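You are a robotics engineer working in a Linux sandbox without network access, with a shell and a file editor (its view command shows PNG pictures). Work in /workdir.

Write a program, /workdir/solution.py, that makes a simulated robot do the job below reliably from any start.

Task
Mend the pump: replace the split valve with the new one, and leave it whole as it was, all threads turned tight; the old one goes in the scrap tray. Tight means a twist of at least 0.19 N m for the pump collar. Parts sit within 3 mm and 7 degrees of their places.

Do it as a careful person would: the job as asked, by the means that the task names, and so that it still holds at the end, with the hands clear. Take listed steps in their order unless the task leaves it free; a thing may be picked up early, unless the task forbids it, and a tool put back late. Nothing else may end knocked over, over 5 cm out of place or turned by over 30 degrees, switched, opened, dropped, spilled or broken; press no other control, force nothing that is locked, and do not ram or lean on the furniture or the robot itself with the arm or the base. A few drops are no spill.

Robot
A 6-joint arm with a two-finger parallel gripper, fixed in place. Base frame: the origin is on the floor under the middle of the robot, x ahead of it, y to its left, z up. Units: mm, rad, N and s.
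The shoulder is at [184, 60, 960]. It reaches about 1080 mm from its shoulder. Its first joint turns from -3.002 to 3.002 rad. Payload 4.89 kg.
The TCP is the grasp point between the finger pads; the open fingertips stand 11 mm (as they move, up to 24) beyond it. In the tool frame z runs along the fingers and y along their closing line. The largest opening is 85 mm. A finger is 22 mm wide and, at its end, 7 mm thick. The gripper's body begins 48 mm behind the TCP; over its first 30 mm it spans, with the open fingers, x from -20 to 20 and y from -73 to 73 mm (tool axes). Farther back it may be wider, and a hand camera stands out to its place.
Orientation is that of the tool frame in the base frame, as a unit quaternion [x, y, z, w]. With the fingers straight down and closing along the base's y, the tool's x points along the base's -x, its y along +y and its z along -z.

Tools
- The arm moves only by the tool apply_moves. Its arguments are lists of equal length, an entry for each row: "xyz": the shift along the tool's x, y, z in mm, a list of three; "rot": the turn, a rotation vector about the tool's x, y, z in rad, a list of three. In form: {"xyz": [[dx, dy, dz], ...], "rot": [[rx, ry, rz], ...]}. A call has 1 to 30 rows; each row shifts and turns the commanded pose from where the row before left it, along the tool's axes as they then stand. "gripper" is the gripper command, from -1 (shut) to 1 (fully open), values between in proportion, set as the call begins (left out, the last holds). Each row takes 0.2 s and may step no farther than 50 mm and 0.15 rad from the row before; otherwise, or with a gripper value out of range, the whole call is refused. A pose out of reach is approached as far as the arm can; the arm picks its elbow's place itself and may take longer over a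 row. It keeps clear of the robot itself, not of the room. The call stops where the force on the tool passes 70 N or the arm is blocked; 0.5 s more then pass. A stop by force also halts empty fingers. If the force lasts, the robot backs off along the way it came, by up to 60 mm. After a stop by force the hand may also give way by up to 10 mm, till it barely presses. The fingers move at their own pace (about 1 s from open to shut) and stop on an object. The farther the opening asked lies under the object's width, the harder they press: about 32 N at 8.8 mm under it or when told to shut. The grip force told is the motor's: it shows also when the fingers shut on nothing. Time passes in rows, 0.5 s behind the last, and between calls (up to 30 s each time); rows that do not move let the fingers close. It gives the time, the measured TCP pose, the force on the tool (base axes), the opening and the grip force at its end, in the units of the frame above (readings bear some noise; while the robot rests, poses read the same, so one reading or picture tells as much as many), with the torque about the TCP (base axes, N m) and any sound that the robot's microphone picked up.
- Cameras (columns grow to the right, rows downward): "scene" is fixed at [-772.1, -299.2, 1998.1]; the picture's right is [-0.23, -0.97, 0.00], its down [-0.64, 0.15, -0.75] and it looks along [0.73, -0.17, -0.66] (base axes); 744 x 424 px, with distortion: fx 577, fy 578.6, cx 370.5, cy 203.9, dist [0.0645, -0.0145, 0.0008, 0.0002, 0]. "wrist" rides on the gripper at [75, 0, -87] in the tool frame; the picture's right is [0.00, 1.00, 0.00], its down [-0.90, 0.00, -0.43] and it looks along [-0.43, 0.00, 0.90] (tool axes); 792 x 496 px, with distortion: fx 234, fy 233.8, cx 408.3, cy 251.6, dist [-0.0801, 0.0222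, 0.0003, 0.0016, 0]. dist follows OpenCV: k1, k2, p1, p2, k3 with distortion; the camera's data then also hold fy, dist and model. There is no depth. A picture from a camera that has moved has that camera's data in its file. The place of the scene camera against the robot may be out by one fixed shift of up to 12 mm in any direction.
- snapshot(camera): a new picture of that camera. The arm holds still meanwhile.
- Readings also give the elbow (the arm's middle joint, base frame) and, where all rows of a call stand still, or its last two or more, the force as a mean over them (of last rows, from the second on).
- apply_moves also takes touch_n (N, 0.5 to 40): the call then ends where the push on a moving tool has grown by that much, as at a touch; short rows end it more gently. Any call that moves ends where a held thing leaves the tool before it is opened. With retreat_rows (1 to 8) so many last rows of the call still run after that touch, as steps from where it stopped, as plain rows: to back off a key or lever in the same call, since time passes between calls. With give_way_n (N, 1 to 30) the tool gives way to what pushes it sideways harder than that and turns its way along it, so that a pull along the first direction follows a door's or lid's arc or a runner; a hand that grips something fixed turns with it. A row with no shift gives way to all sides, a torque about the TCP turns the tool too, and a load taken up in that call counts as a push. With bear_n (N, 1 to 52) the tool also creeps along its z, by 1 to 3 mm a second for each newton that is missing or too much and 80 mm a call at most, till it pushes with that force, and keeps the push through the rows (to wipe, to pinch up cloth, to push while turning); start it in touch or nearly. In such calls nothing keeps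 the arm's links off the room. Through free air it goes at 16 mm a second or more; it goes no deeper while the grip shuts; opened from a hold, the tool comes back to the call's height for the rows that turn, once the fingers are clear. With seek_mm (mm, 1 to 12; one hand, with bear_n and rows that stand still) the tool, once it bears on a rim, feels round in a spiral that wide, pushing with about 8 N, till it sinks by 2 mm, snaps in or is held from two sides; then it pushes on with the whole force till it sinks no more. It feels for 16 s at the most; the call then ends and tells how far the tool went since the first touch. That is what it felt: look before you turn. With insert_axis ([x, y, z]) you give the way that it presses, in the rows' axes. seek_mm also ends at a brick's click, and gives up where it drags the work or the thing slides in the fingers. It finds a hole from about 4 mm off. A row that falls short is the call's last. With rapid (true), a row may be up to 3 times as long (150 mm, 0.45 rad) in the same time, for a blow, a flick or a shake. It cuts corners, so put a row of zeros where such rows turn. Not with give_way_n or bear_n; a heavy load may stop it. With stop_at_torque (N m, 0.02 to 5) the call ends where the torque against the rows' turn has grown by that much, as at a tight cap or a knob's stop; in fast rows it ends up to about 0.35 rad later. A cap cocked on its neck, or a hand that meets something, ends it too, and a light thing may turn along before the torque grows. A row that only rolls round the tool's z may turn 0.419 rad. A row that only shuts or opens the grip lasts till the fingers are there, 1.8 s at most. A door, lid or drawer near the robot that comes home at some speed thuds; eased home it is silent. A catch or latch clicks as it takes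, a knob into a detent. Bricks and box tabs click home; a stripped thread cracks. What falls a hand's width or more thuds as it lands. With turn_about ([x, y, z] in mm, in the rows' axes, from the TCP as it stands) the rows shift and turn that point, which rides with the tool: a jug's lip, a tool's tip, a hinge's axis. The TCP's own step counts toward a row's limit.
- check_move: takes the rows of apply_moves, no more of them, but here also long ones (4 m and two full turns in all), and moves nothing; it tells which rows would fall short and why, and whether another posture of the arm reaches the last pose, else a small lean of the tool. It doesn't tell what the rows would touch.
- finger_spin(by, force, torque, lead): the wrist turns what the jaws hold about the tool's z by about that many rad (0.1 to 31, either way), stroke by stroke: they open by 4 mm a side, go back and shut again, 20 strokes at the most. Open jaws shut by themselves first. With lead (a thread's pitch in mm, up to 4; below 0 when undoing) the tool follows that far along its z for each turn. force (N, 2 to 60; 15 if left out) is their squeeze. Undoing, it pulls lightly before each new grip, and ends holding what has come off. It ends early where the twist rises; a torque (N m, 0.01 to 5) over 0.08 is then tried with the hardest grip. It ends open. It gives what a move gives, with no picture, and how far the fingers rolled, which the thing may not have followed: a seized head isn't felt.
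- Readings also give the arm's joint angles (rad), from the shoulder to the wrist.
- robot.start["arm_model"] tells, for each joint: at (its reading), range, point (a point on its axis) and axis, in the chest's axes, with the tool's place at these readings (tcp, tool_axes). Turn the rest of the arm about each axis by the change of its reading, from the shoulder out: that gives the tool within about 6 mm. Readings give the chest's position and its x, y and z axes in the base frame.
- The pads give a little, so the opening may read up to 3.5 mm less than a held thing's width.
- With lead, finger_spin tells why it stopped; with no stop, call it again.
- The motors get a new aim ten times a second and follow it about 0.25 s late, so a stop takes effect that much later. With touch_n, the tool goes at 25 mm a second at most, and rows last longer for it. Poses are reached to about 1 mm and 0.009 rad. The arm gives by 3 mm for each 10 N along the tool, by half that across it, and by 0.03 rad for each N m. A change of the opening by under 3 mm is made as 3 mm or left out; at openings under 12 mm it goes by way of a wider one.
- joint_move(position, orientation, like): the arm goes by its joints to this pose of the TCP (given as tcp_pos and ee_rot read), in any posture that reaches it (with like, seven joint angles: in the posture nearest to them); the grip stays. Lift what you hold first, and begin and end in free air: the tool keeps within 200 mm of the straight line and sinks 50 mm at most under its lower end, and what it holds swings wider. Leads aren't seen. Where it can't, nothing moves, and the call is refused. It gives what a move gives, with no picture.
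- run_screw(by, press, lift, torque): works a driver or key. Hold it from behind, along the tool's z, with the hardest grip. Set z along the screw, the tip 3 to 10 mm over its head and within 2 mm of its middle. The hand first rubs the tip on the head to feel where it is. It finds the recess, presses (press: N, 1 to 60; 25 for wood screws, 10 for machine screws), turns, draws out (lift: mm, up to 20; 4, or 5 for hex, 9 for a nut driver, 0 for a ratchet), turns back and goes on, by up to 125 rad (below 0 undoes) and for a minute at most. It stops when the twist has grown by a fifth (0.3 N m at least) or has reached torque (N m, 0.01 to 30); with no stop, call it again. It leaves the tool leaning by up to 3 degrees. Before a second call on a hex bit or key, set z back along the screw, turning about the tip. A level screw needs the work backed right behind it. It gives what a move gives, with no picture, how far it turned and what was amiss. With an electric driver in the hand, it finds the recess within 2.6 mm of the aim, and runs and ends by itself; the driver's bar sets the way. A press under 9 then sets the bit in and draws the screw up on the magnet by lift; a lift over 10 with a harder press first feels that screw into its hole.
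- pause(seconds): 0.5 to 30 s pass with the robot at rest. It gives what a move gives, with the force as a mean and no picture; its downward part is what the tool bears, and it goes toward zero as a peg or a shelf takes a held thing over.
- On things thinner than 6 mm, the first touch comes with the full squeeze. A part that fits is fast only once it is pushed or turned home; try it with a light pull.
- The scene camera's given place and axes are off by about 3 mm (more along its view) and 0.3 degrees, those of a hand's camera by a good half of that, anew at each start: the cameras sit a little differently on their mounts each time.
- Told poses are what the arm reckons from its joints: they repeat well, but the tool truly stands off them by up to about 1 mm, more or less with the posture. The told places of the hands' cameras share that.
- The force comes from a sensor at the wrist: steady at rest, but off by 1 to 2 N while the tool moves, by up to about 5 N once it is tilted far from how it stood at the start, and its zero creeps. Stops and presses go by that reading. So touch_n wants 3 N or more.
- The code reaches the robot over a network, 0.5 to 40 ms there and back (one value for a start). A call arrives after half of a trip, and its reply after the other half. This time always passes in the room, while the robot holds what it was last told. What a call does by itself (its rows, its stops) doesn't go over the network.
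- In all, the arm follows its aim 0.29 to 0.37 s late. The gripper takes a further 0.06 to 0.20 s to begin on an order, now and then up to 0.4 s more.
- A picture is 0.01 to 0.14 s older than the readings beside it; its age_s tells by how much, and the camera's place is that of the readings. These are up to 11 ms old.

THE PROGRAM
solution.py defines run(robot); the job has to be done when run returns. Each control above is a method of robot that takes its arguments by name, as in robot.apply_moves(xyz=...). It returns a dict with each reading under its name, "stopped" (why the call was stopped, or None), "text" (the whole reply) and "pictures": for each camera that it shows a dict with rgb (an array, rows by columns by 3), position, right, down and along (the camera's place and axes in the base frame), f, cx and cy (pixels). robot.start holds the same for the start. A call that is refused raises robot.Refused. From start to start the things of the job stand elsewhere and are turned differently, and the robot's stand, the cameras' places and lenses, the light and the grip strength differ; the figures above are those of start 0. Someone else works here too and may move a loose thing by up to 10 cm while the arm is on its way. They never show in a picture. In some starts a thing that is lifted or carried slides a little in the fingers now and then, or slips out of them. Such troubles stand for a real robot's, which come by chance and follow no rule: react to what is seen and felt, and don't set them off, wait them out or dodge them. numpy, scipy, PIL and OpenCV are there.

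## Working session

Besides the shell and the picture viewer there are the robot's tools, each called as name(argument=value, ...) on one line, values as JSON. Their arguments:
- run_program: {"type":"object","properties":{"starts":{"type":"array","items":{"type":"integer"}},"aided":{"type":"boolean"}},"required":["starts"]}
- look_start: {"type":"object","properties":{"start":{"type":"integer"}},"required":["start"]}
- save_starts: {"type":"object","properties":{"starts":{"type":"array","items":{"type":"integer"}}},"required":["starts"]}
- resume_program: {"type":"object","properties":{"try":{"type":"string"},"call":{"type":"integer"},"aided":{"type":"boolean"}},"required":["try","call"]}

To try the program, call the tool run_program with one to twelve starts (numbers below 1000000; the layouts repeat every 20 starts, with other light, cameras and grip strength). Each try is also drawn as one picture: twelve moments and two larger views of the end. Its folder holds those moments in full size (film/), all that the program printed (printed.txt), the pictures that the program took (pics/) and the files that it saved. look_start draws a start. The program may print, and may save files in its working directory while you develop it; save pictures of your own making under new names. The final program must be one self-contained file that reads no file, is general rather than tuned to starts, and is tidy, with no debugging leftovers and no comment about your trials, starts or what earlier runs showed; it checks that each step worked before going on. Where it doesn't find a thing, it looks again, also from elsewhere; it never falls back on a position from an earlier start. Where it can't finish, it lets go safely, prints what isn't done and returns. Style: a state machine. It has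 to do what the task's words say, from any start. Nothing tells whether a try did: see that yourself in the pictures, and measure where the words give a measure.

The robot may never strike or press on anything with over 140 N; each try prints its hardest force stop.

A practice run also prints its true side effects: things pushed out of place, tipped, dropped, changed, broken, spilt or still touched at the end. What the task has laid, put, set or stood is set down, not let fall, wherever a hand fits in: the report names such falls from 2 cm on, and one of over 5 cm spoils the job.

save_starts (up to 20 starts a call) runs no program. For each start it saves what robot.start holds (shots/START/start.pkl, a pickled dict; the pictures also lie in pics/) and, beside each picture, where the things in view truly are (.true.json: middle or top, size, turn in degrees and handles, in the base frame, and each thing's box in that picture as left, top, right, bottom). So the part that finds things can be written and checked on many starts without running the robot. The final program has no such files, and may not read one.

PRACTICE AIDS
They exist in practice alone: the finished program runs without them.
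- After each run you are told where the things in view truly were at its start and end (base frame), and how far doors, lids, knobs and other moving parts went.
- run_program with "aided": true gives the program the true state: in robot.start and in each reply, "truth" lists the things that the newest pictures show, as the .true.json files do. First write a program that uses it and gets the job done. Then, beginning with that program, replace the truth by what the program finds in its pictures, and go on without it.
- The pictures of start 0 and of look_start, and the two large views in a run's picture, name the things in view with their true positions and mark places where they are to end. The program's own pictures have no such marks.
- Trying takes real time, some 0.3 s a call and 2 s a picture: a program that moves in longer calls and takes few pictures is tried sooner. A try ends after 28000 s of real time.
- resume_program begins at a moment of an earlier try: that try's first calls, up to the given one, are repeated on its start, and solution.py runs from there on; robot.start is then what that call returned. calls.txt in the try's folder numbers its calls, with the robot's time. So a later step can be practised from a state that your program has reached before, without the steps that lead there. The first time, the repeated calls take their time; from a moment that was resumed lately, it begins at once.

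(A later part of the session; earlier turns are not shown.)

```bash
cd /workdir/dev; wc -l *.py; cat p1_vision.py
```

```text
    50 base.py
    23 e1.py
    19 e2.py
    20 e3.py
     9 e4.py
    28 e5.py
    20 e6.py
    83 e7.py
    27 e8.py
     9 ed.py
    22 geo.py
    80 harness.py
    14 mont.py
   353 p1_vision.py
   190 p2_arm.py
   310 p3_bench.py
   304 p4_hand.py
   294 p5_job.py
  1451 prog.py
    36 rec.py
    16 side.py
    23 vt.py
  3381 total
"""Mend the sauce pump: strip it, swap the split valve for the new one, rebuild it.

Units are mm, rad and N, in the robot's base frame unless a name says otherwise.
Every part is a solid of revolution; its pose is its foot (the middle of its
underside) and its axis (a unit vector from the foot towards its top).
"""
import collections
import enum
import itertools

import cv2
import numpy as np
from scipy.spatial.transform import Rotation

UP = np.array([0.0, 0.0, 1.0])
TOOL_X, TOOL_Y, TOOL_Z = np.eye(3)
STILL = np.zeros(3)


# ---------------------------------------------------------------- geometry

def unit(v):
    return v / np.linalg.norm(v, axis=-1, keepdims=True)


def level(angle):
    """The horizontal unit vector with this bearing."""
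    return np.array([np.cos(angle), np.sin(angle), 0.0])


def bearing(v):
    return np.arctan2(v[1], v[0])


def wrap(angle):
    return (angle + np.pi) % (2 * np.pi) - np.pi


def span(a, b):
    """Horizontal distance between points."""
    return np.linalg.norm((np.asarray(a) - b)[..., :2], axis=-1)


def at_height(point, z):
    return np.array([point[0], point[1], z])


def turn(rotvec):
    return Rotation.from_rotvec(rotvec).as_matrix()


def frame(z, x):
    """A rotation matrix with this z axis, and its x axis as near to x as can be."""
    x = x - z * (x @ z)
    x = unit(x if np.linalg.norm(x) > 1e-6 else np.cross(z, [0.6, 0.8, 0.1]))
    return np.column_stack([x, np.cross(z, x), z])


def grid(*axes):
    return np.array(list(itertools.product(*axes)), float)


class Shape:
    """A solid of revolution, given by its anticlockwise (radius, height) profile."""

    CELLS_PER_MM = 4

    def __init__(self, profile):
        self.profile = np.array(profile, float)
        self.radius, self.height = self.profile.max(axis=0)
        sides = unit(np.roll(self.profile, -1, axis=0) - self.profile)
        self.normals = np.column_stack([sides[:, 1], -sides[:, 0]])
        cells = np.round(self.profile * self.CELLS_PER_MM).astype(np.int32)
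        solid = cv2.fillPoly(np.zeros(cells.max(axis=0)[::-1] + 4, np.uint8), [cells], 1)
        self.solid = cv2.erode(solid, np.ones((5, 5), np.uint8)) > 0

    def outline(self, foot, axis, eye, step):
        """Points and tangents of the contours and sharp rims that show from eye."""
        axes = frame(axis, eye - foot)
        eye = (eye - foot) @ axes
        points, tangents = [], []
        for i, (r, h) in enumerate(self.profile):
            before, after = self.normals[i - 1], self.normals[i]
            if r > 2 and before[0] * after[1] - before[1] * after[0] > 0:
                phi = np.linspace(0, 2 * np.pi, 2 * int(np.pi * r / step + 2), endpoint=False)
                facing = [n[0] * (eye[0] * np.cos(phi) - r) + n[1] * (eye[2] - h) > 0
                          for n in (before, after)]
                sharp = before @ after < 0.5
                phi = phi[facing[0] | facing[1] if sharp else facing[0] ^ facing[1]]
                points.append(np.column_stack([r * np.cos(phi), r * np.sin(phi), h + 0 * phi]))
                tangents.append(np.column_stack([-np.sin(phi), np.cos(phi), 0 * phi]))
            if after[0] > 0.1:
                cos = (r - after[1] / after[0] * (eye[2] - h)) / max(eye[0], 1e-6)
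                r_end, h_end = self.profile[(i + 1) % len(self.profile)]
                count = max(1, round(np.hypot(r_end - r, h_end - h) / step))
                for sin in np.sqrt(1 - cos ** 2) * np.array([1, -1]) if abs(cos) < 1 else ():
                    start = np.array([r * cos, r * sin, h])
                    line = np.array([r_end * cos, r_end * sin, h_end]) - start
                    points.append(start + np.outer((np.arange(count) + 0.5) / count, line))
                    tangents.append(np.tile(unit(line), (count, 1)))
        points, tangents = np.vstack(points), np.vstack(tangents)
        shown = ~self.hides(points, eye)
        return foot + points[shown] @ axes.T, tangents[shown] @ axes.T

    def hides(self, points, eye):
        """Which points the solid hides from eye, both in the solid's own frame."""
        depths = np.arange(1.0, np.hypot(2 * self.radius, self.height), 2.0)
        rays = points[:, None] + unit(eye - points)[:, None] * depths[:, None]
        col = (np.hypot(rays[..., 0], rays[..., 1]) * self.CELLS_PER_MM).astype(int)
        row = np.floor(rays[..., 2] * self.CELLS_PER_MM).astype(int)
        rows, cols = self.solid.shape
        inside = self.solid[np.clip(row, -1, rows - 1), np.minimum(col, cols - 1)]
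        return inside.any(axis=1)

    def slices(self, foot, axis):
        """The outer surface, as point sets whose convex hulls make up the solid."""
        phi = np.linspace(0, 2 * np.pi, 24, endpoint=False)
        ring = np.column_stack([np.cos(phi), np.sin(phi), 0 * phi]) @ frame(axis, TOOL_X).T
        ends = zip(self.profile, np.roll(self.profile, -1, axis=0), self.normals)
        return [np.vstack([foot + h * axis + r * ring for r, h in (a, b)])
                for a, b, normal in ends if normal[0] > 0.1]

    def rest(self, point, axis):
        """Where the foot is when the solid rests with its middle over point."""
        radii, heights = self.profile.T
        lowest = np.min(heights * axis[2] - radii * np.hypot(axis[0], axis[1]))
        return point - at_height(axis, 0) * self.height / 2 - lowest * UP


VALVE = Shape([(0, 0), (10, 0), (10, 23.5), (3.2, 33), (0, 34)])
VALVE_TOP = Shape([(0, 12), (10, 12), (10, 23.5), (3.2, 33), (0, 34)])    # over its pocket
BARREL = Shape([(11.5, 0), (19.5, 0), (19.5, 4), (15, 4), (15, 64), (11.5, 64)])
COLLAR = Shape([(20.5, 0), (26, 0), (26, 19), (16.3, 19), (16.3, 13), (20.5, 13)])
PLUNGER = Shape([(0, 0), (10.8, 0), (10.8, 30), (14.5, 30), (14.5, 40), (5, 40), (5, 56),
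                 (11, 56), (11, 70), (20, 70), (20, 77), (19.1, 79.1), (17, 80), (0, 80)])
# These have their foot on the table, under the pump.
KNOB = Shape([(0, 201), (20, 201), (20, 208), (19.1, 210.1), (17, 211), (0, 211)])
TANK = Shape([(0, 0), (81, 0), (78.5, 85), (0, 85)])
NECK = Shape([(0, 84), (19.7, 84), (19.7, 97), (0, 97)])
# The whole pump from its lid up.
PUMP = Shape([(0, 84), (78.5, 84), (78.5, 85), (20, 85), (20, 88), (26, 88), (26, 107),
              (15, 107), (15, 171), (5, 171), (5, 187), (11, 187), (11, 201), (20, 201),
              (20, 208), (19.1, 210.1), (17, 211), (0, 211)])

WORKTOP = 750.0    # a usual table height, to aim the first look
# Heights over the table.
LID, NECK_TOP, SPOUT_TOP, TRAY_FLOOR, TRAY_RIM, CARD_TOP = 85, 97, 128, 4, 30, 270
TRAY_SIZE = np.array([130.0, 100.0])
LUG_RADIUS, LUG_TOP = 102, 8
# The spout's riser and arm, and points on the arm's edges; x runs out from the pump's axis.
SPOUT_BOXES = (((53, 67), (-7, 7), (LID, SPOUT_TOP)), ((53, 138), (-7, 7), (105, SPOUT_TOP)))
SPOUT_EDGES = grid(np.linspace(75, 115, 11), (-4.5, 4.5), (121,))


def fingertip(opening):
    """How far the fingertips stand beyond the TCP."""
    return np.sqrt(57.2 ** 2 - (opening / 2 - 5.5) ** 2) - 32.8


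# ---------------------------------------------------------------- pictures

class View:
    """One picture with its camera, and its colours taken against the table's."""

    def __init__(self, reply, camera="wrist", shift=STILL):
        picture = reply["pictures"][camera]
        self.tcp = np.array(reply["tcp_pos"], float)
        self.rot = Rotation.from_quat(reply["ee_rot"]).as_matrix()
        self.eye = np.array(picture["position"], float) + self.rot @ shift
        self.axes = np.array([picture[k] for k in ("right", "down", "along")], float)
        self.focal = np.array([picture["f"], picture.get("fy", picture["f"])])
        self.centre = np.array([picture["cx"], picture["cy"]])
        self.dist = np.array(picture.get("dist", np.zeros(5)), float)
        self.rgb = np.asarray(picture["rgb"], np.float32)
        self.size = self.rgb.shape[:2]
        self.clear = np.ones(self.size, bool)
        if camera == "wrist":
            self.clear = ~self.mask(self.hand_solids(reply["opening"]), grow=1)
        self.measure_colours()
        self.gradients = {}

    def hand_solids(self, opening):
        half, tip = opening / 2, fingertip(opening)
        solids = [np.vstack([grid((-9, 9), (-60, 60), (-48,)), grid((-22, 22), (-60, 60), (-56, -75))])]
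        for side in (np.array([1, 1, 1]), np.array([1, -1, 1])):
            pad = grid((-11, 11), (half, half + 7.5), (tip, tip - 38))
            back = grid((-8, 8), (half + 7, half + 15), (tip - 20, tip - 38))
            links = np.vstack([grid((-19, 19), (half + 1, half + 28), (tip - 40, tip - 46)),
                               grid((-22, 22), (5, 90), (-75,))])
            solids += [np.vstack([pad, back]) * side, links * side]
        return [self.tcp + solid @ self.rot.T for solid in solids]

    def measure_colours(self):
        """Sets redness, blueness and lightness as log ratios to the green table top."""
        r, g, b = np.log(cv2.GaussianBlur(self.rgb, (0, 0), 0.8) + 8).transpose(2, 0, 1)
        red, blue = r - g, b - g
        green = (self.clear & (g > np.log(70)) & (red < -0.04) & (red > -0.42)
                 & (blue < 0.02) & (red + blue < -0.14))
        usual = [np.median(c[green]) for c in (red, blue, g)] if green.sum() > 1500 else \
            [-0.18, -0.15, np.log(175)]
        self.red, self.blue, self.light = red - usual[0], blue - usual[1], g - usual[2]
        self.white = np.exp(usual[2])
        self.table = (self.clear & (np.hypot(self.red, self.blue) < 0.085)
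                      & (self.light > -0.75) & (green.sum() > 1500))

    def project(self, points):
        local = (points - self.eye) @ self.axes.T
        flat = np.clip(local[..., :2] / np.maximum(local[..., 2:], 1.0), -4, 4)
        x, y = flat[..., 0], flat[..., 1]
        k1, k2, p1, p2, k3 = self.dist
        r2 = np.minimum(x * x + y * y, 4.5)
        radial = 1 + r2 * (k1 + r2 * (k2 + r2 * k3))
        bent = np.stack([x * radial + 2 * p1 * x * y + p2 * (r2 + 2 * x * x),
                         y * radial + p1 * (r2 + 2 * y * y) + 2 * p2 * x * y], axis=-1)
        return np.where(local[..., 2:] > 1.0, bent * self.focal + self.centre, -1e3)

    def rays(self, pixels):
        flat = ((np.reshape(pixels, (-1, 1, 2)) - self.centre) / self.focal).astype(float)
        flat = cv2.undistortPointsIter(flat, np.eye(3), self.dist, None, None, (3, 30, 1e-6))
        return unit(np.column_stack([flat[:, 0], np.ones(len(flat))]) @ self.axes)

    def on_plane(self, pixels, z):
        """Where these pixels meet the level plane at height z."""
        rays = self.rays(pixels)
        return self.eye + rays * ((z - self.eye[2]) / np.minimum(rays[:, 2:], -1e-3))

    def pixel_size(self, point):
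        return max((point - self.eye) @ self.axes[2], 1.0) / self.focal[0]

    def sample(self, image, pixels):
        """The image at the nearest pixels; zero outside the picture."""
        col, row = np.moveaxis(np.round(pixels).astype(int), -1, 0)
        inside = (col >= 0) & (row >= 0) & (col < self.size[1]) & (row < self.size[0])
        return image[row * inside, col * inside] * inside

    def mask(self, solids, grow=0):
        """The pixels that these convex point sets cover."""
        image = np.zeros(self.size, np.uint8)
        for solid in solids:
            if ((solid - self.eye) @ self.axes[2]).min() > 5:
                hull = cv2.convexHull(np.round(self.project(solid) * 4).astype(np.int32))
                cv2.fillConvexPoly(image, hull, 1, shift=2)
        return cv2.dilate(image, np.ones((2 * grow + 1,) * 2, np.uint8)) > 0

    def blobs(self, mask, least=12):
        """The outer contours of the patches of a mask."""
        mask = cv2.morphologyEx((mask & self.clear).astype(np.uint8), cv2.MORPH_CLOSE,
                                np.ones((3, 3), np.uint8))
        contours, nesting = cv2.findContours(mask, cv2.RETR_CCOMP, cv2.CHAIN_APPROX_NONE)
        return [c for i, c in enumerate(contours)
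                if nesting[0, i, 3] < 0 and cv2.contourArea(c) >= least]

    def edge_strength(self, points, tangents, blur):
        """How strongly the picture shows an edge along each tangent (arrays of n by m)."""
        if blur not in self.gradients:
            fine = cv2.resize(np.log(self.rgb / self.white + 0.15), None, fx=2, fy=2,
                              interpolation=cv2.INTER_CUBIC)
            fine = cv2.GaussianBlur(fine, (0, 0), 2 * blur)
            gain = 0.29 * np.hypot(blur, 0.8)
            dx, dy = (cv2.Sobel(fine, cv2.CV_32F, *d, scale=gain) for d in ((1, 0), (0, 1)))
            self.gradients[blur] = np.dstack([np.einsum("ijk,ijk->ij", a, b)
                                              for a, b in ((dx, dx), (dx, dy), (dy, dy))])
        pixels = self.project(points)
        tx, ty = np.moveaxis(unit(self.project(points + 0.3 * tangents) - pixels + 1e-9), -1, 0)
        where = (2 * pixels + 0.5).astype(np.float32)
        xx, xy, yy = np.moveaxis(cv2.remap(self.gradients[blur], where, None, cv2.INTER_LINEAR), -1, 0)
        along = np.maximum(xx * tx * tx + 2 * xy * tx * ty + yy * ty * ty, 0)
        across = np.maximum(xx + yy - along, 0)
        return np.maximum(np.sqrt(across) - np.sqrt(along), 0)


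class Fit:
    """A shape's pose as one view shows it; support is the share of its edges seen."""

    def __init__(self, foot, axis, score=0.0, support=0.0):
        self.foot, self.axis, self.score, self.support = foot, axis, score, support


def best_step(view, shape, pose, freedoms, steps, blur, usable, cost=None):
    """The best of the poses that these steps along the freedoms lead to.

    A freedom is a shift and a turn about the shape's middle, as one row of six.
    """
    middle = pose.foot + pose.axis * shape.height / 2
    spacing = max(1.5 * blur, 1.5) * view.pixel_size(middle)
    points, tangents = shape.outline(pose.foot, pose.axis, view.eye, spacing)
    keep = view.sample(usable, view.project(points))
    if keep.sum() < max(12, 0.25 * len(keep)):
        return Fit(pose.foot, pose.axis)
    moves = steps @ freedoms
    turns = turn(moves[:, 3:])
    moved = (points[keep] - middle) @ turns.transpose(0, 2, 1) + (middle + moves[:, :3])[:, None]
    strength = view.edge_strength(moved, tangents[keep] @ turns.transpose(0, 2, 1), blur)
    axes = turns @ pose.axis
    feet = middle + moves[:, :3] - axes * shape.height / 2
    scores = np.log1p(strength / 0.04).mean(axis=1) - (cost(feet, axes) if cost else 0)
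    best = np.argmax(scores)
    return Fit(feet[best], axes[best], scores[best], (strength[best] > 0.025).mean())


def fit(view, shape, pose, freedoms, reach, usable=None, cost=None):
    """Fits the shape's edges to the picture, from pose and up to reach steps away."""
    usable = view.clear if usable is None else usable
    pixel = view.pixel_size(pose.foot + pose.axis * shape.height / 2)
    starts = [pose]
    if reach > 2 * pixel:
        count = min(int(np.ceil(reach / (2 * pixel))), 12 if len(freedoms) < 3 else 6)
        wide = grid(*[np.linspace(-reach, reach, 2 * count + 1)] * len(freedoms))
        starts.append(best_step(view, shape, pose, freedoms, wide, 1.6, usable, cost))
    near = grid(*[(0, -1, 1, -2, 2)] * len(freedoms))
    fits = []
    for found in starts:
        for size in (0.9, 0.7, 0.4, 0.25, 0.12):
            found = best_step(view, shape, found, freedoms, near * size * pixel, 0.6, usable, cost)
        fits.append(found)
    return max(fits, key=lambda found: found.score)


SLIDE = np.eye(6)[:2]
SHIFT = np.eye(6)[:3]


def slide_and_swing(shape):
    return np.vstack([SLIDE, np.r_[STILL, UP * 2 / shape.height]])


def centroid(contour):
    moments = cv2.moments(contour)
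    return np.array([moments["m10"], moments["m01"]]) / moments["m00"]


def fit_pump(view, foot, reach):
    """Fits the whole pump sideways and along the line of sight to its knob."""
    ray = unit(foot + PUMP.height * UP - view.eye)
    return fit(view, PUMP, Fit(foot, UP), np.vstack([SLIDE, np.r_[4 * ray, STILL]]), reach)


def sight_pump(view):
    """The best fit of the whole pump under any red patch that could be its knob."""
    guesses = []
    for redness in (1.0, 1.2, 1.4):
        for blob in view.blobs(view.red > redness, least=60):
            _, (width, length), _ = cv2.minAreaRect(blob)
            if width * length > 1.7 * cv2.contourArea(blob) or not 0.5 < width / length < 2:
                continue
            ray = view.rays(centroid(blob))[0]
            distance = 0.93 * 20 / np.sqrt(1 - np.median(view.rays(blob) @ ray) ** 2)
            foot = view.eye + ray * distance - (PUMP.height - 5) * UP
            if (ray[2] < -0.4 and abs(foot[2] - WORKTOP) < 150
                    and all(np.linalg.norm(foot - other) > 15 for other, _ in guesses)):
                guesses.append((foot, 0.035 * distance))
    fits = [fit_pump(view, foot, reach) for foot, reach in guesses]
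    return max(fits, key=lambda found: found.score, default=None)
```

```bash
cd /workdir/dev; cat p2_arm.py
```

```text
# ---------------------------------------------------------------- the arm

BASE = np.array([60.0, 0.0, 960.0])    # on the first joint's axis, at shoulder height
REACH = 808.0                          # upper arm and forearm, just short of straight
MAX_ROLL = 2.85
TRAVEL_STEP, CARRY_STEP, FEEL_STEP = 40.0, 20.0, 2.5    # mm for each row
TOUCH = 4.0

Pose = collections.namedtuple("Pose", "tcp rot")


class Mishap(Exception):
    """A step did not work out."""


def wrist_joints(tcp, along):
    """The middles of the three wrist joints, from the hand back."""
    last = tcp - 242 * along
    heading = bearing(last - BASE) - np.arcsin(134 / max(span(last, BASE), 135))
    side = level(heading + np.pi / 2)
    middle = last - 100 * unit(np.cross(along, side))
    return last, middle, middle - 134 * side


def overreach(tcp, along):
    return np.linalg.norm(wrist_joints(tcp, along)[2] - BASE) - REACH


def rolled(tcp, along, roll):
    """The pose that points along this way, with the last joint at roll."""
    last, middle, _ = wrist_joints(tcp, along)
    return Pose(tcp, frame(along, middle - last) @ turn(roll * TOOL_Z))


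def roll_of(pose):
    return bearing(pose.rot[:, 0] @ rolled(pose.tcp, pose.rot[:, 2], 0).rot)


def reachable(pose):
    return overreach(pose.tcp, pose.rot[:, 2]) <= 0 and abs(roll_of(pose)) < MAX_ROLL


def drawn_in(tcp, along, roll):
    """Like rolled, but drawn in towards the robot as far as the reach demands."""
    for _ in range(3):
        tcp = tcp - level(bearing(tcp - BASE)) * 1.1 * max(overreach(tcp, along), 0)
    return rolled(tcp, along, roll)


def viewpoint(tcp, roll=0.0, lean=0.0):
    """A pose that looks down from tcp, leaning outwards where that is far off."""
    lean = np.clip(overreach(tcp, -UP) / 250, lean, 0.5)
    return drawn_in(tcp, np.sin(lean) * level(bearing(tcp - BASE)) - np.cos(lean) * UP, roll)


def raised(pose, by):
    return Pose(pose.tcp + by * UP, pose.rot)


def difference(start, end):
    """The shift (base axes) and the turn (tool axes) from one pose to another."""
    return end.tcp - start.tcp, Rotation.from_matrix(start.rot.T @ end.rot).as_rotvec()


def sweep(start, end, z, step):
    """Poses at height z, on an arc round the robot from over start to over end."""
    first, last = (np.r_[bearing(p.tcp - BASE), span(p.tcp, BASE), roll_of(p), p.rot[:, 2]]
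                   for p in (start, end))
    change = last - first
    change[0] = wrap(change[0])
    length = np.hypot(change[0] * max(first[1], last[1]), change[1])
    turning = abs(change[0]) + abs(change[2]) + np.linalg.norm(change[3:])
    shares = np.linspace(0, 1, int(max(length / step, turning / 0.13)) + 2)
    return [drawn_in(at_height(BASE + radius * level(angle), z), unit(np.array(along)), roll)
            for angle, radius, roll, *along in first + np.outer(shares, change)]


def hand_points(pose, opening):
    """Points on the fingers, gripper, camera and wrist that could meet something."""
    half, tip = opening / 2, fingertip(opening)
    finger = np.vstack([grid((-11, 0, 11), (half, half + 7), (tip, tip - 12)),
                        grid((-9, 0, 9), (half + 15,), (tip - 20,)),
                        grid((-19, -6, 6, 19), (half + 14, half + 28), (tip - 40,)),
                        grid((-20, -7, 7, 20), np.linspace(6, 72, 6), (-52,))])
    ring = np.array([level(a) for a in np.linspace(0, 2 * np.pi, 16, endpoint=False)])
    local = np.vstack([finger, finger * [1, -1, 1], 40 * ring - 80 * TOOL_Z, 45 * ring - 140 * TOOL_Z,
                       grid((55, 76, 97), (-24, 0, 24), (-72, -110))])
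    housing = np.vstack([62 * ring - 30 * UP, 35 * ring - 62 * UP])
    return np.vstack([pose.tcp + local @ pose.rot.T]
                     + [joint + housing for joint in wrist_joints(pose.tcp, pose.rot[:, 2])])


class Arm:
    """The robot's controls and its latest readings.

    Rows start from the commanded pose, which the robot does not tell; aim is its estimate.
    """

    def __init__(self, robot):
        self.robot = robot
        self.held = None
        self.read(robot.start)

    def read(self, reply, aim=None):
        """Takes in a reply, and raises a mishap if the part in the hand has gone."""
        self.readings, self.stopped = reply, reply["stopped"]
        self.pose = Pose(np.array(reply["tcp_pos"], float),
                         Rotation.from_quat(reply["ee_rot"]).as_matrix())
        self.opening, self.squeeze = reply["opening"], reply["finger_force"]
        self.twist = -np.array(reply["wrist_torque"]) @ self.pose.rot[:, 2]
        self.aim = self.pose
        if aim and not self.stopped:
            shift, rotvec = difference(aim, self.pose)
            if np.linalg.norm(shift) < 3 and np.linalg.norm(rotvec) < 0.03:
                self.aim = Pose(aim.tcp + 0.3 * shift, aim.rot @ turn(0.3 * rotvec))
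        if self.held and (self.opening < self.held.width - 6 or "left the tool" in reply["text"]):
            part = self.held
            part.pose, part.where = part.held_at(self.pose), Where.MISSING
            self.open_to(part.opening)
            raise Mishap(f"the {part.name} slipped out of the fingers")

    def follow(self, poses, step, **options):
        """Moves straight from pose to pose, and tells whether it was stopped on the way."""
        rows, (tcp, rot) = [], self.aim
        for pose in poses:
            shift, rotvec = difference(Pose(tcp, rot), pose)
            count = int(max(np.linalg.norm(shift) / step, np.linalg.norm(rotvec) / 0.145)) + 1
            for _ in range(count):
                row = (shift @ rot / count).tolist(), (rotvec / count).tolist()
                tcp, rot = tcp + shift / count, rot @ turn(rotvec / count)
                rows.append((*row, Pose(tcp, rot)))
        rows.append(([0, 0, 0], [0, 0, 0], Pose(tcp, rot)))
        for first in range(0, len(rows), 30):
            shifts, turns, aims = zip(*rows[first:first + 30])
            self.read(self.robot.apply_moves(xyz=list(shifts), rot=list(turns), **options), aims[-1])
            if self.stopped:
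                return True
        return False

    def move(self, *poses):
        """Moves through free air."""
        if self.follow(poses, 1.05 * (CARRY_STEP if self.held else TRAVEL_STEP)):
            raise Mishap(f"the arm was stopped: {self.stopped}")

    def adjust(self, pose):
        """Moves to a pose, unless it is as good as there."""
        shift, rotvec = difference(self.aim, pose)
        if np.linalg.norm(shift) > 0.4 or np.linalg.norm(rotvec) > 0.01:
            self.move(pose)

    def cross(self, goal, z=0.0):
        """Goes up to at least height z, round the robot to over the goal, and down to it."""
        z = max(z, self.aim.tcp[2], goal.tcp[2])
        path = sweep(self.aim, goal, z, CARRY_STEP if self.held else TRAVEL_STEP)
        if z > self.aim.tcp[2] + 2:
            self.move(path[0])
        self.move(*path)
        self.adjust(goal)

    def feel(self, pose, step=FEEL_STEP, force=TOUCH):
        """Moves slowly towards a pose, and tells whether it touched something first."""
        return self.follow([pose], step, touch_n=force)

    def press(self, force, **options):
        """Bears straight down with this force."""
        self.read(self.robot.apply_moves(xyz=[[0, 0, 0]] * 5, rot=[[0, 0, 0]] * 5, bear_n=force,
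                                         insert_axis=(-UP @ self.pose.rot).tolist(), **options))

    def set_gripper(self, command):
        self.read(self.robot.apply_moves(xyz=[[0, 0, 0]], rot=[[0, 0, 0]], gripper=command), self.aim)

    def open_to(self, opening):
        self.held = None
        if abs(opening - self.opening) > 2 or self.squeeze > 2:
            self.set_gripper(min(float(opening) / 42.5 - 1, 1.0))

    def shut(self):
        self.set_gripper(-1.0)

    def holds(self, width):
        return self.squeeze > 5 and width - 4.5 < self.opening < width + 2.5

    def spin(self, **options):
        self.held = None
        self.read(self.robot.finger_spin(force=30, **options))

    def snapshot(self, camera):
        return {**self.readings, **self.robot.snapshot(camera=camera)}
```

```bash
cd /workdir/dev; cat p3_bench.py
```

```text
# ---------------------------------------------------------------- the parts and the table

UPRIGHT, LYING, INVERTED = "upright", "lying", "inverted"
Where = enum.Enum("Where", "SEATED LOOSE HELD MISSING")


def attitude(axis):
    return UPRIGHT if axis[2] > 0.7 else INVERTED if axis[2] < -0.7 else LYING


def in_frame(hand, pose):
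    """A part's pose in the tool frame, once the fingers have centred it."""
    foot, axis = (pose.foot - hand.tcp) @ hand.rot, pose.axis @ hand.rot
    return Fit(foot * [1, 0, 1], unit(axis * [1, 0, 1]))


def is_blue(view):
    return view.blue - view.red > 0.7


def is_brown(view):
    return (view.red > 0.25) & (view.red < 0.9) & (view.blue < -0.1) & (view.light < -0.3)


def is_black(view):
    return (view.light < -0.8) & (np.hypot(view.red, view.blue) < 0.45)


def is_red(view):
    return view.red > 0.9


def is_steel(view):
    return ~view.table & (np.hypot(view.red, view.blue) < 0.45)


class Part:
    """A loose part: how it looks, where to grip it, and where it is thought to be.

    colour picks its pixels, of which its outline holds at least the given share.
    seat is its foot's height over the table in the pump, and entry that of the
    first rim which it passes on its way there. grips gives, for each way that it
    can rest, the height along it and the width at which it is gripped; bite is
    how far the fingertips go past that height. slope is its axis's rise when it lies.
    """

    def __init__(self, name, shape, colour, share, seat, entry, grips, bite, slope=0.0):
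        self.name, self.shape, self.colour, self.share = name, shape, colour, share
        self.seat, self.entry, self.grips, self.bite, self.slope = seat, entry, grips, bite, slope
        self.opening = 2 * shape.radius + 13
        self.pose = None        # where it was last seen, put or lost
        self.where = Where.MISSING
        self.in_hand = None     # its pose in the tool frame, while it is held
        self.width = 0.0        # its width between the fingers

    @property
    def seated(self):
        return self.where is Where.SEATED

    @property
    def known(self):
        return self.where in (Where.SEATED, Where.LOOSE)

    @property
    def middle(self):
        return self.pose.foot + self.pose.axis * self.shape.height / 2

    def solids(self, pose=None):
        pose = pose or self.pose
        return self.shape.slices(pose.foot, pose.axis)

    def held_at(self, hand):
        return Fit(hand.tcp + hand.rot @ self.in_hand.foot, hand.rot @ self.in_hand.axis)

    def resting_axes(self, way, across):
        """The axes, square to across, with which it rests in this way."""
        if way != LYING:
            return [UP if way == UPRIGHT else -UP]
        return [sign * np.cos(self.slope) * np.cross(UP, across) + np.sin(self.slope) * UP
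                for sign in (1, -1)]

    def freedoms(self, axis):
        return slide_and_swing(self.shape) if attitude(axis) == LYING else SLIDE

    def coloured(self, view, pose, usable):
        """The share of its outline at this pose that has its colour."""
        inside = view.mask(self.solids(pose)) & usable
        return self.colour(view)[inside].sum() / max(inside.sum(), 1)

    def matches(self, view, found, usable):
        return (found.support > 0.62 and found.score > 1.0
                and self.coloured(view, found, usable) > self.share)


def pump_parts():
    valve = dict(shape=VALVE, seat=LID, entry=NECK_TOP, bite=6.2,
                 grips={UPRIGHT: (22, 20), LYING: (13.5, 20)})
    return (Part("plunger", PLUNGER, is_red, 0.15, seat=131, entry=161, bite=15.5, slope=0.131,
                 grips={UPRIGHT: (75, 40), LYING: (35, 29), INVERTED: (35, 29)}),
            Part("collar", COLLAR, is_black, 0.4, seat=88, entry=161, bite=5.6,
                 grips={UPRIGHT: (13, 52), LYING: (13, 52), INVERTED: (6, 52)}),
            Part("barrel", BARREL, is_steel, 0.15, seat=NECK_TOP, entry=119, bite=15.6, slope=-0.075,
                 grips={UPRIGHT: (50, 30), LYING: (38, 30), INVERTED: (26, 30)}),
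            Part("split valve", colour=is_brown, share=0.3, **valve),
            Part("new valve", colour=is_blue, share=0.5, **valve))


Tray = collections.namedtuple("Tray", "middle corners")


class Bench:
    """The table round the pump, as a map of cells, and the things on it."""

    CELL, HALF = 4.0, 150
    LEVELS = (0, 12, 32, 60, 100, 150, 210)

    def __init__(self, pump, parts):
        self.pump, self.parts = pump, parts
        self.spout = self.tray = None
        steps = np.arange(-self.HALF, self.HALF + 1) * self.CELL
        self.offsets = np.dstack([*np.meshgrid(steps, steps), np.zeros((len(steps),) * 2)])
        self.radii = np.linalg.norm(self.offsets, axis=2)
        self.filled = np.full(self.radii.shape, CARD_TOP, np.float32)
        self.top = np.zeros(self.radii.shape, bool)
        self.clutter = self.filled

    @property
    def cells(self):
        return self.pump + self.offsets

    def index(self, points):
        """The columns and rows of the cells under these points."""
        steps = np.round((points - self.pump)[..., :2] / self.CELL).astype(np.int32)
        return np.clip(steps + self.HALF, 0, 2 * self.HALF)

    def under(self, layer, points):
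        col, row = np.moveaxis(self.index(points), -1, 0)
        return layer[row, col]

    def footprint(self, points):
        layer = np.zeros(self.radii.shape, np.uint8)
        return cv2.fillConvexPoly(layer, cv2.convexHull(self.index(points)), 1) > 0

    def fixed_solids(self):
        """The tank with its neck and spout."""
        solids = TANK.slices(self.pump, UP) + NECK.slices(self.pump, UP)
        if self.spout is not None:
            axes = frame(UP, level(self.spout))
            solids += [self.pump + grid(*box) @ axes.T for box in SPOUT_BOXES]
        return solids

    def tray_solid(self):
        return np.vstack([self.tray.corners, self.tray.corners + TRAY_RIM * UP])

    def loose(self, but=None):
        return [part for part in self.parts if part.known and part is not but]

    def carve(self, view):
        """Clears the map of whatever the table shows through in this view."""
        small = [solid for part in self.loose() if not part.seated for solid in part.solids()]
        small += [self.tray_solid()] if self.tray else []
        through = (view.table | view.mask(small, grow=3)) & ~view.mask(self.fixed_solids(), grow=2)
        near = span(self.cells, view.eye) < 2.2 * (view.eye[2] - self.pump[2])
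        for height in self.LEVELS:
            doubtful = near & (self.filled > height)
            free = view.sample(through, view.project(self.cells[doubtful] + height * UP))
            self.filled[doubtful] = np.where(free, height, self.filled[doubtful])
        bare = cv2.morphologyEx((self.filled == 0).astype(np.uint8), cv2.MORPH_OPEN, np.ones((3, 3)))
        patches, _ = cv2.findContours(bare, cv2.RETR_EXTERNAL, cv2.CHAIN_APPROX_SIMPLE)
        if patches:
            hull = cv2.convexHull(max(patches, key=cv2.contourArea))
            self.top = cv2.fillConvexPoly(0 * bare, hull, 1) > 0
        aisle = ~self.top & (span(self.cells, BASE) < span(self.pump, BASE))
        self.clutter = cv2.morphologyEx(np.where(aisle | (self.radii < 112), 0, self.filled),
                                        cv2.MORPH_OPEN, np.ones((3, 3)))

    def relief(self, but=None):
        """The height over the table of whatever stands on each cell."""
        relief = np.maximum(self.clutter, np.float32(LUG_TOP) * (self.radii < LUG_RADIUS))
        solids = self.fixed_solids() + [s for part in self.loose(but) for s in part.solids()]
        for part in self.parts:
            if part.where is Where.MISSING:
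                solids += part.solids(Fit(self.pump + part.seat * UP, UP))
        if self.tray:
            rim = self.tray.corners + TRAY_RIM * UP
            solids += list(np.stack([rim, np.roll(rim, 1, axis=0)], axis=1))
        for solid in solids:
            covered = self.footprint(solid)
            relief[covered] = np.maximum(relief[covered], solid[:, 2].max() - self.pump[2])
        return relief

    def widened(self, relief, margin):
        size = 2 * round(margin / self.CELL) + 1
        return cv2.dilate(relief, cv2.getStructuringElement(cv2.MORPH_ELLIPSE, (size, size)))

    def depth(self, relief, points):
        """How far the deepest of these points lies under the relief."""
        return np.max(self.pump[2] + self.under(relief, points) - points[:, 2])

    def distance(self, mask):
        """How far each cell is from the nearest one outside the mask."""
        padded = np.pad(mask, 1).astype(np.uint8)
        return self.CELL * cv2.distanceTransform(padded, cv2.DIST_L2, 5)[1:-1, 1:-1]

    def free_spots(self, part):
        """Places to stand a part, the best first: roomy, near, and far from the edges."""
        room, inland = self.distance(self.relief(part) == 0), self.distance(self.top)
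        radius = span(self.cells, BASE)
        cost = (self.radii + 6 * np.maximum(120 - room, 0) + 2 * np.maximum(210 - inland, 0)
                + 3 * np.maximum(radius - 760, 0) + 3 * np.maximum(480 - radius, 0))
        cost[(room < 45) | (inland < 60)] = np.inf
        while np.isfinite(cost.min()):
            spot = self.cells[np.unravel_index(np.argmin(cost), cost.shape)]
            yield spot
            cost[span(self.cells, spot) < 70] = np.inf

    def floors(self, view):
        """The cells of the table, the tray and the lid, each with the pixels that look like it."""
        in_tray = self.footprint(self.tray.corners) if self.tray else np.zeros_like(self.top)
        table = self.top & (self.radii > TANK.radius) & ~in_tray & (self.clutter < CARD_TOP)
        lid = (self.radii > 25) & (self.radii < 75)
        return ((self.cells[table], view.table),
                (self.cells[in_tray] + TRAY_FLOOR * UP, is_red(view)),
                (self.cells[lid] + LID * UP, ~is_black(view)))

    def sight_spout(self, views):
        """The bearing in which all views show the two edges of the spout's arm."""
        angles = np.linspace(0, 2 * np.pi, 180, endpoint=False)
        axes = np.array([frame(UP, level(angle)).T for angle in angles])
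        points = self.pump + SPOUT_EDGES @ axes
        tangents = np.broadcast_to(axes[:, :1], points.shape)
        seen = [np.log1p(view.edge_strength(points, tangents, 1.0) / 0.04)
                * view.sample(view.clear, view.project(points)) for view in views]
        return angles[np.argmax(np.mean(seen, axis=(0, 2)))]

    def sight_tray(self, view):
        """The red box of the tray's size that stands on the table, or None."""
        red = is_red(view) & view.clear
        box = self.top.copy()
        for height in (0, TRAY_RIM):
            box &= view.sample(red, view.project(self.cells + height * UP))
        box = cv2.morphologyEx(box.astype(np.uint8), cv2.MORPH_CLOSE, np.ones((3, 3)))
        for contour in cv2.findContours(box, cv2.RETR_EXTERNAL, cv2.CHAIN_APPROX_SIMPLE)[0]:
            centre, sides, angle = cv2.minAreaRect(contour)
            sides = (np.array(sides) + 1) * self.CELL
            if np.abs(np.sort(sides)[::-1] - TRAY_SIZE).max() < 16:
                size = TRAY_SIZE if sides[0] > sides[1] else TRAY_SIZE[::-1]
                corners = cv2.boxPoints((centre, tuple(size / self.CELL), angle))
                corners = self.pump + np.pad(corners - self.HALF, ((0, 0), (0, 1))) * self.CELL
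                return Tray(corners.mean(axis=0), corners)
        return None

    def unclaimed(self, view, part, on_pump):
        """The pixels that neither the hand nor another known thing takes up."""
        solids = [solid for other in self.loose(part) for solid in other.solids()]
        solids += [] if on_pump else self.fixed_solids()
        return view.clear & ~view.mask(solids, grow=1)

    def confirm(self, view, part, reach):
        """The part's fit within reach of where it is thought to be, or None."""
        if part.seated:
            return self.sight_seated(view, part)
        usable = self.unclaimed(view, part, part.middle[2] > self.pump[2] + LID)
        found = fit(view, part.shape, part.pose, part.freedoms(part.pose.axis), reach, usable)
        return found if part.matches(view, found, usable) else None

    def sight_seated(self, view, part):
        """The part's fit on its seat in the pump, or None."""
        usable, shape = self.unclaimed(view, part, True), part.shape
        seat = Fit(self.pump + part.seat * UP, UP)
        found = fit(view, VALVE_TOP if shape is VALVE else shape, seat, 2 * SHIFT[2:], 4, usable)
        found = fit(view, VALVE_TOP if shape is VALVE else shape, found, SLIDE, 1, usable)
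        there = span(found.foot, seat.foot) < 2.5 and -3 < found.foot[2] - seat.foot[2] < 9
        return found if there and part.matches(view, found, usable) else None

    def search(self, view, part, near, radius):
        """The part's fit on its seat, or else on a floor within radius of near, or None."""
        found = self.sight_seated(view, part) if span(near, self.pump) < radius else None
        for floor, backdrop in self.floors(view):
            floor = floor[span(floor, near) < radius]
            if not found and len(floor):
                found = self.scan(view, part, floor, backdrop)
        return found

    def scan(self, view, part, floor, backdrop):
        """Tries the part in every attitude wherever its colour shows over these cells."""
        shape = part.shape
        usable = self.unclaimed(view, part, floor[0, 2] > self.pump[2] + TRAY_RIM)
        window = (int(35 / view.pixel_size(at_height(view.tcp, floor[0, 2]))) | 1,) * 2
        density = cv2.blur((part.colour(view) & usable).astype(np.float32), window)
        axes = [axis for way in part.grips for angle in np.arange(12 if way == LYING else 1)
                for axis in part.resting_axes(way, level(angle * np.pi / 12))]
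        rough = []
        for axis in axes:
            feet = shape.rest(floor, axis)
            feet = feet[view.sample(density, view.project(feet + axis * part.grips[UPRIGHT][0])) > 0.1]
            tiles = np.round(feet[:, :2] / 56) @ [1, 1000]
            for group in (feet[tiles == tile] for tile in np.unique(tiles)):
                start = Fit(group.mean(axis=0), axis)
                rough.append(best_step(view, shape, start, SLIDE, (group - start.foot)[:, :2], 2.0, usable))
        rough.sort(key=lambda found: -found.score)
        fits = [fit(view, shape, pose, part.freedoms(pose.axis), 5, usable) for pose in rough[:16]]
        for found in sorted(fits, key=lambda found: -found.score * found.support):
            solids = part.solids(found)
            ring = view.mask(solids, grow=7) & ~view.mask(solids, grow=2) & usable
            if part.matches(view, found, usable) and backdrop[ring].sum() > 0.5 * ring.sum():
                return found
        return None
```

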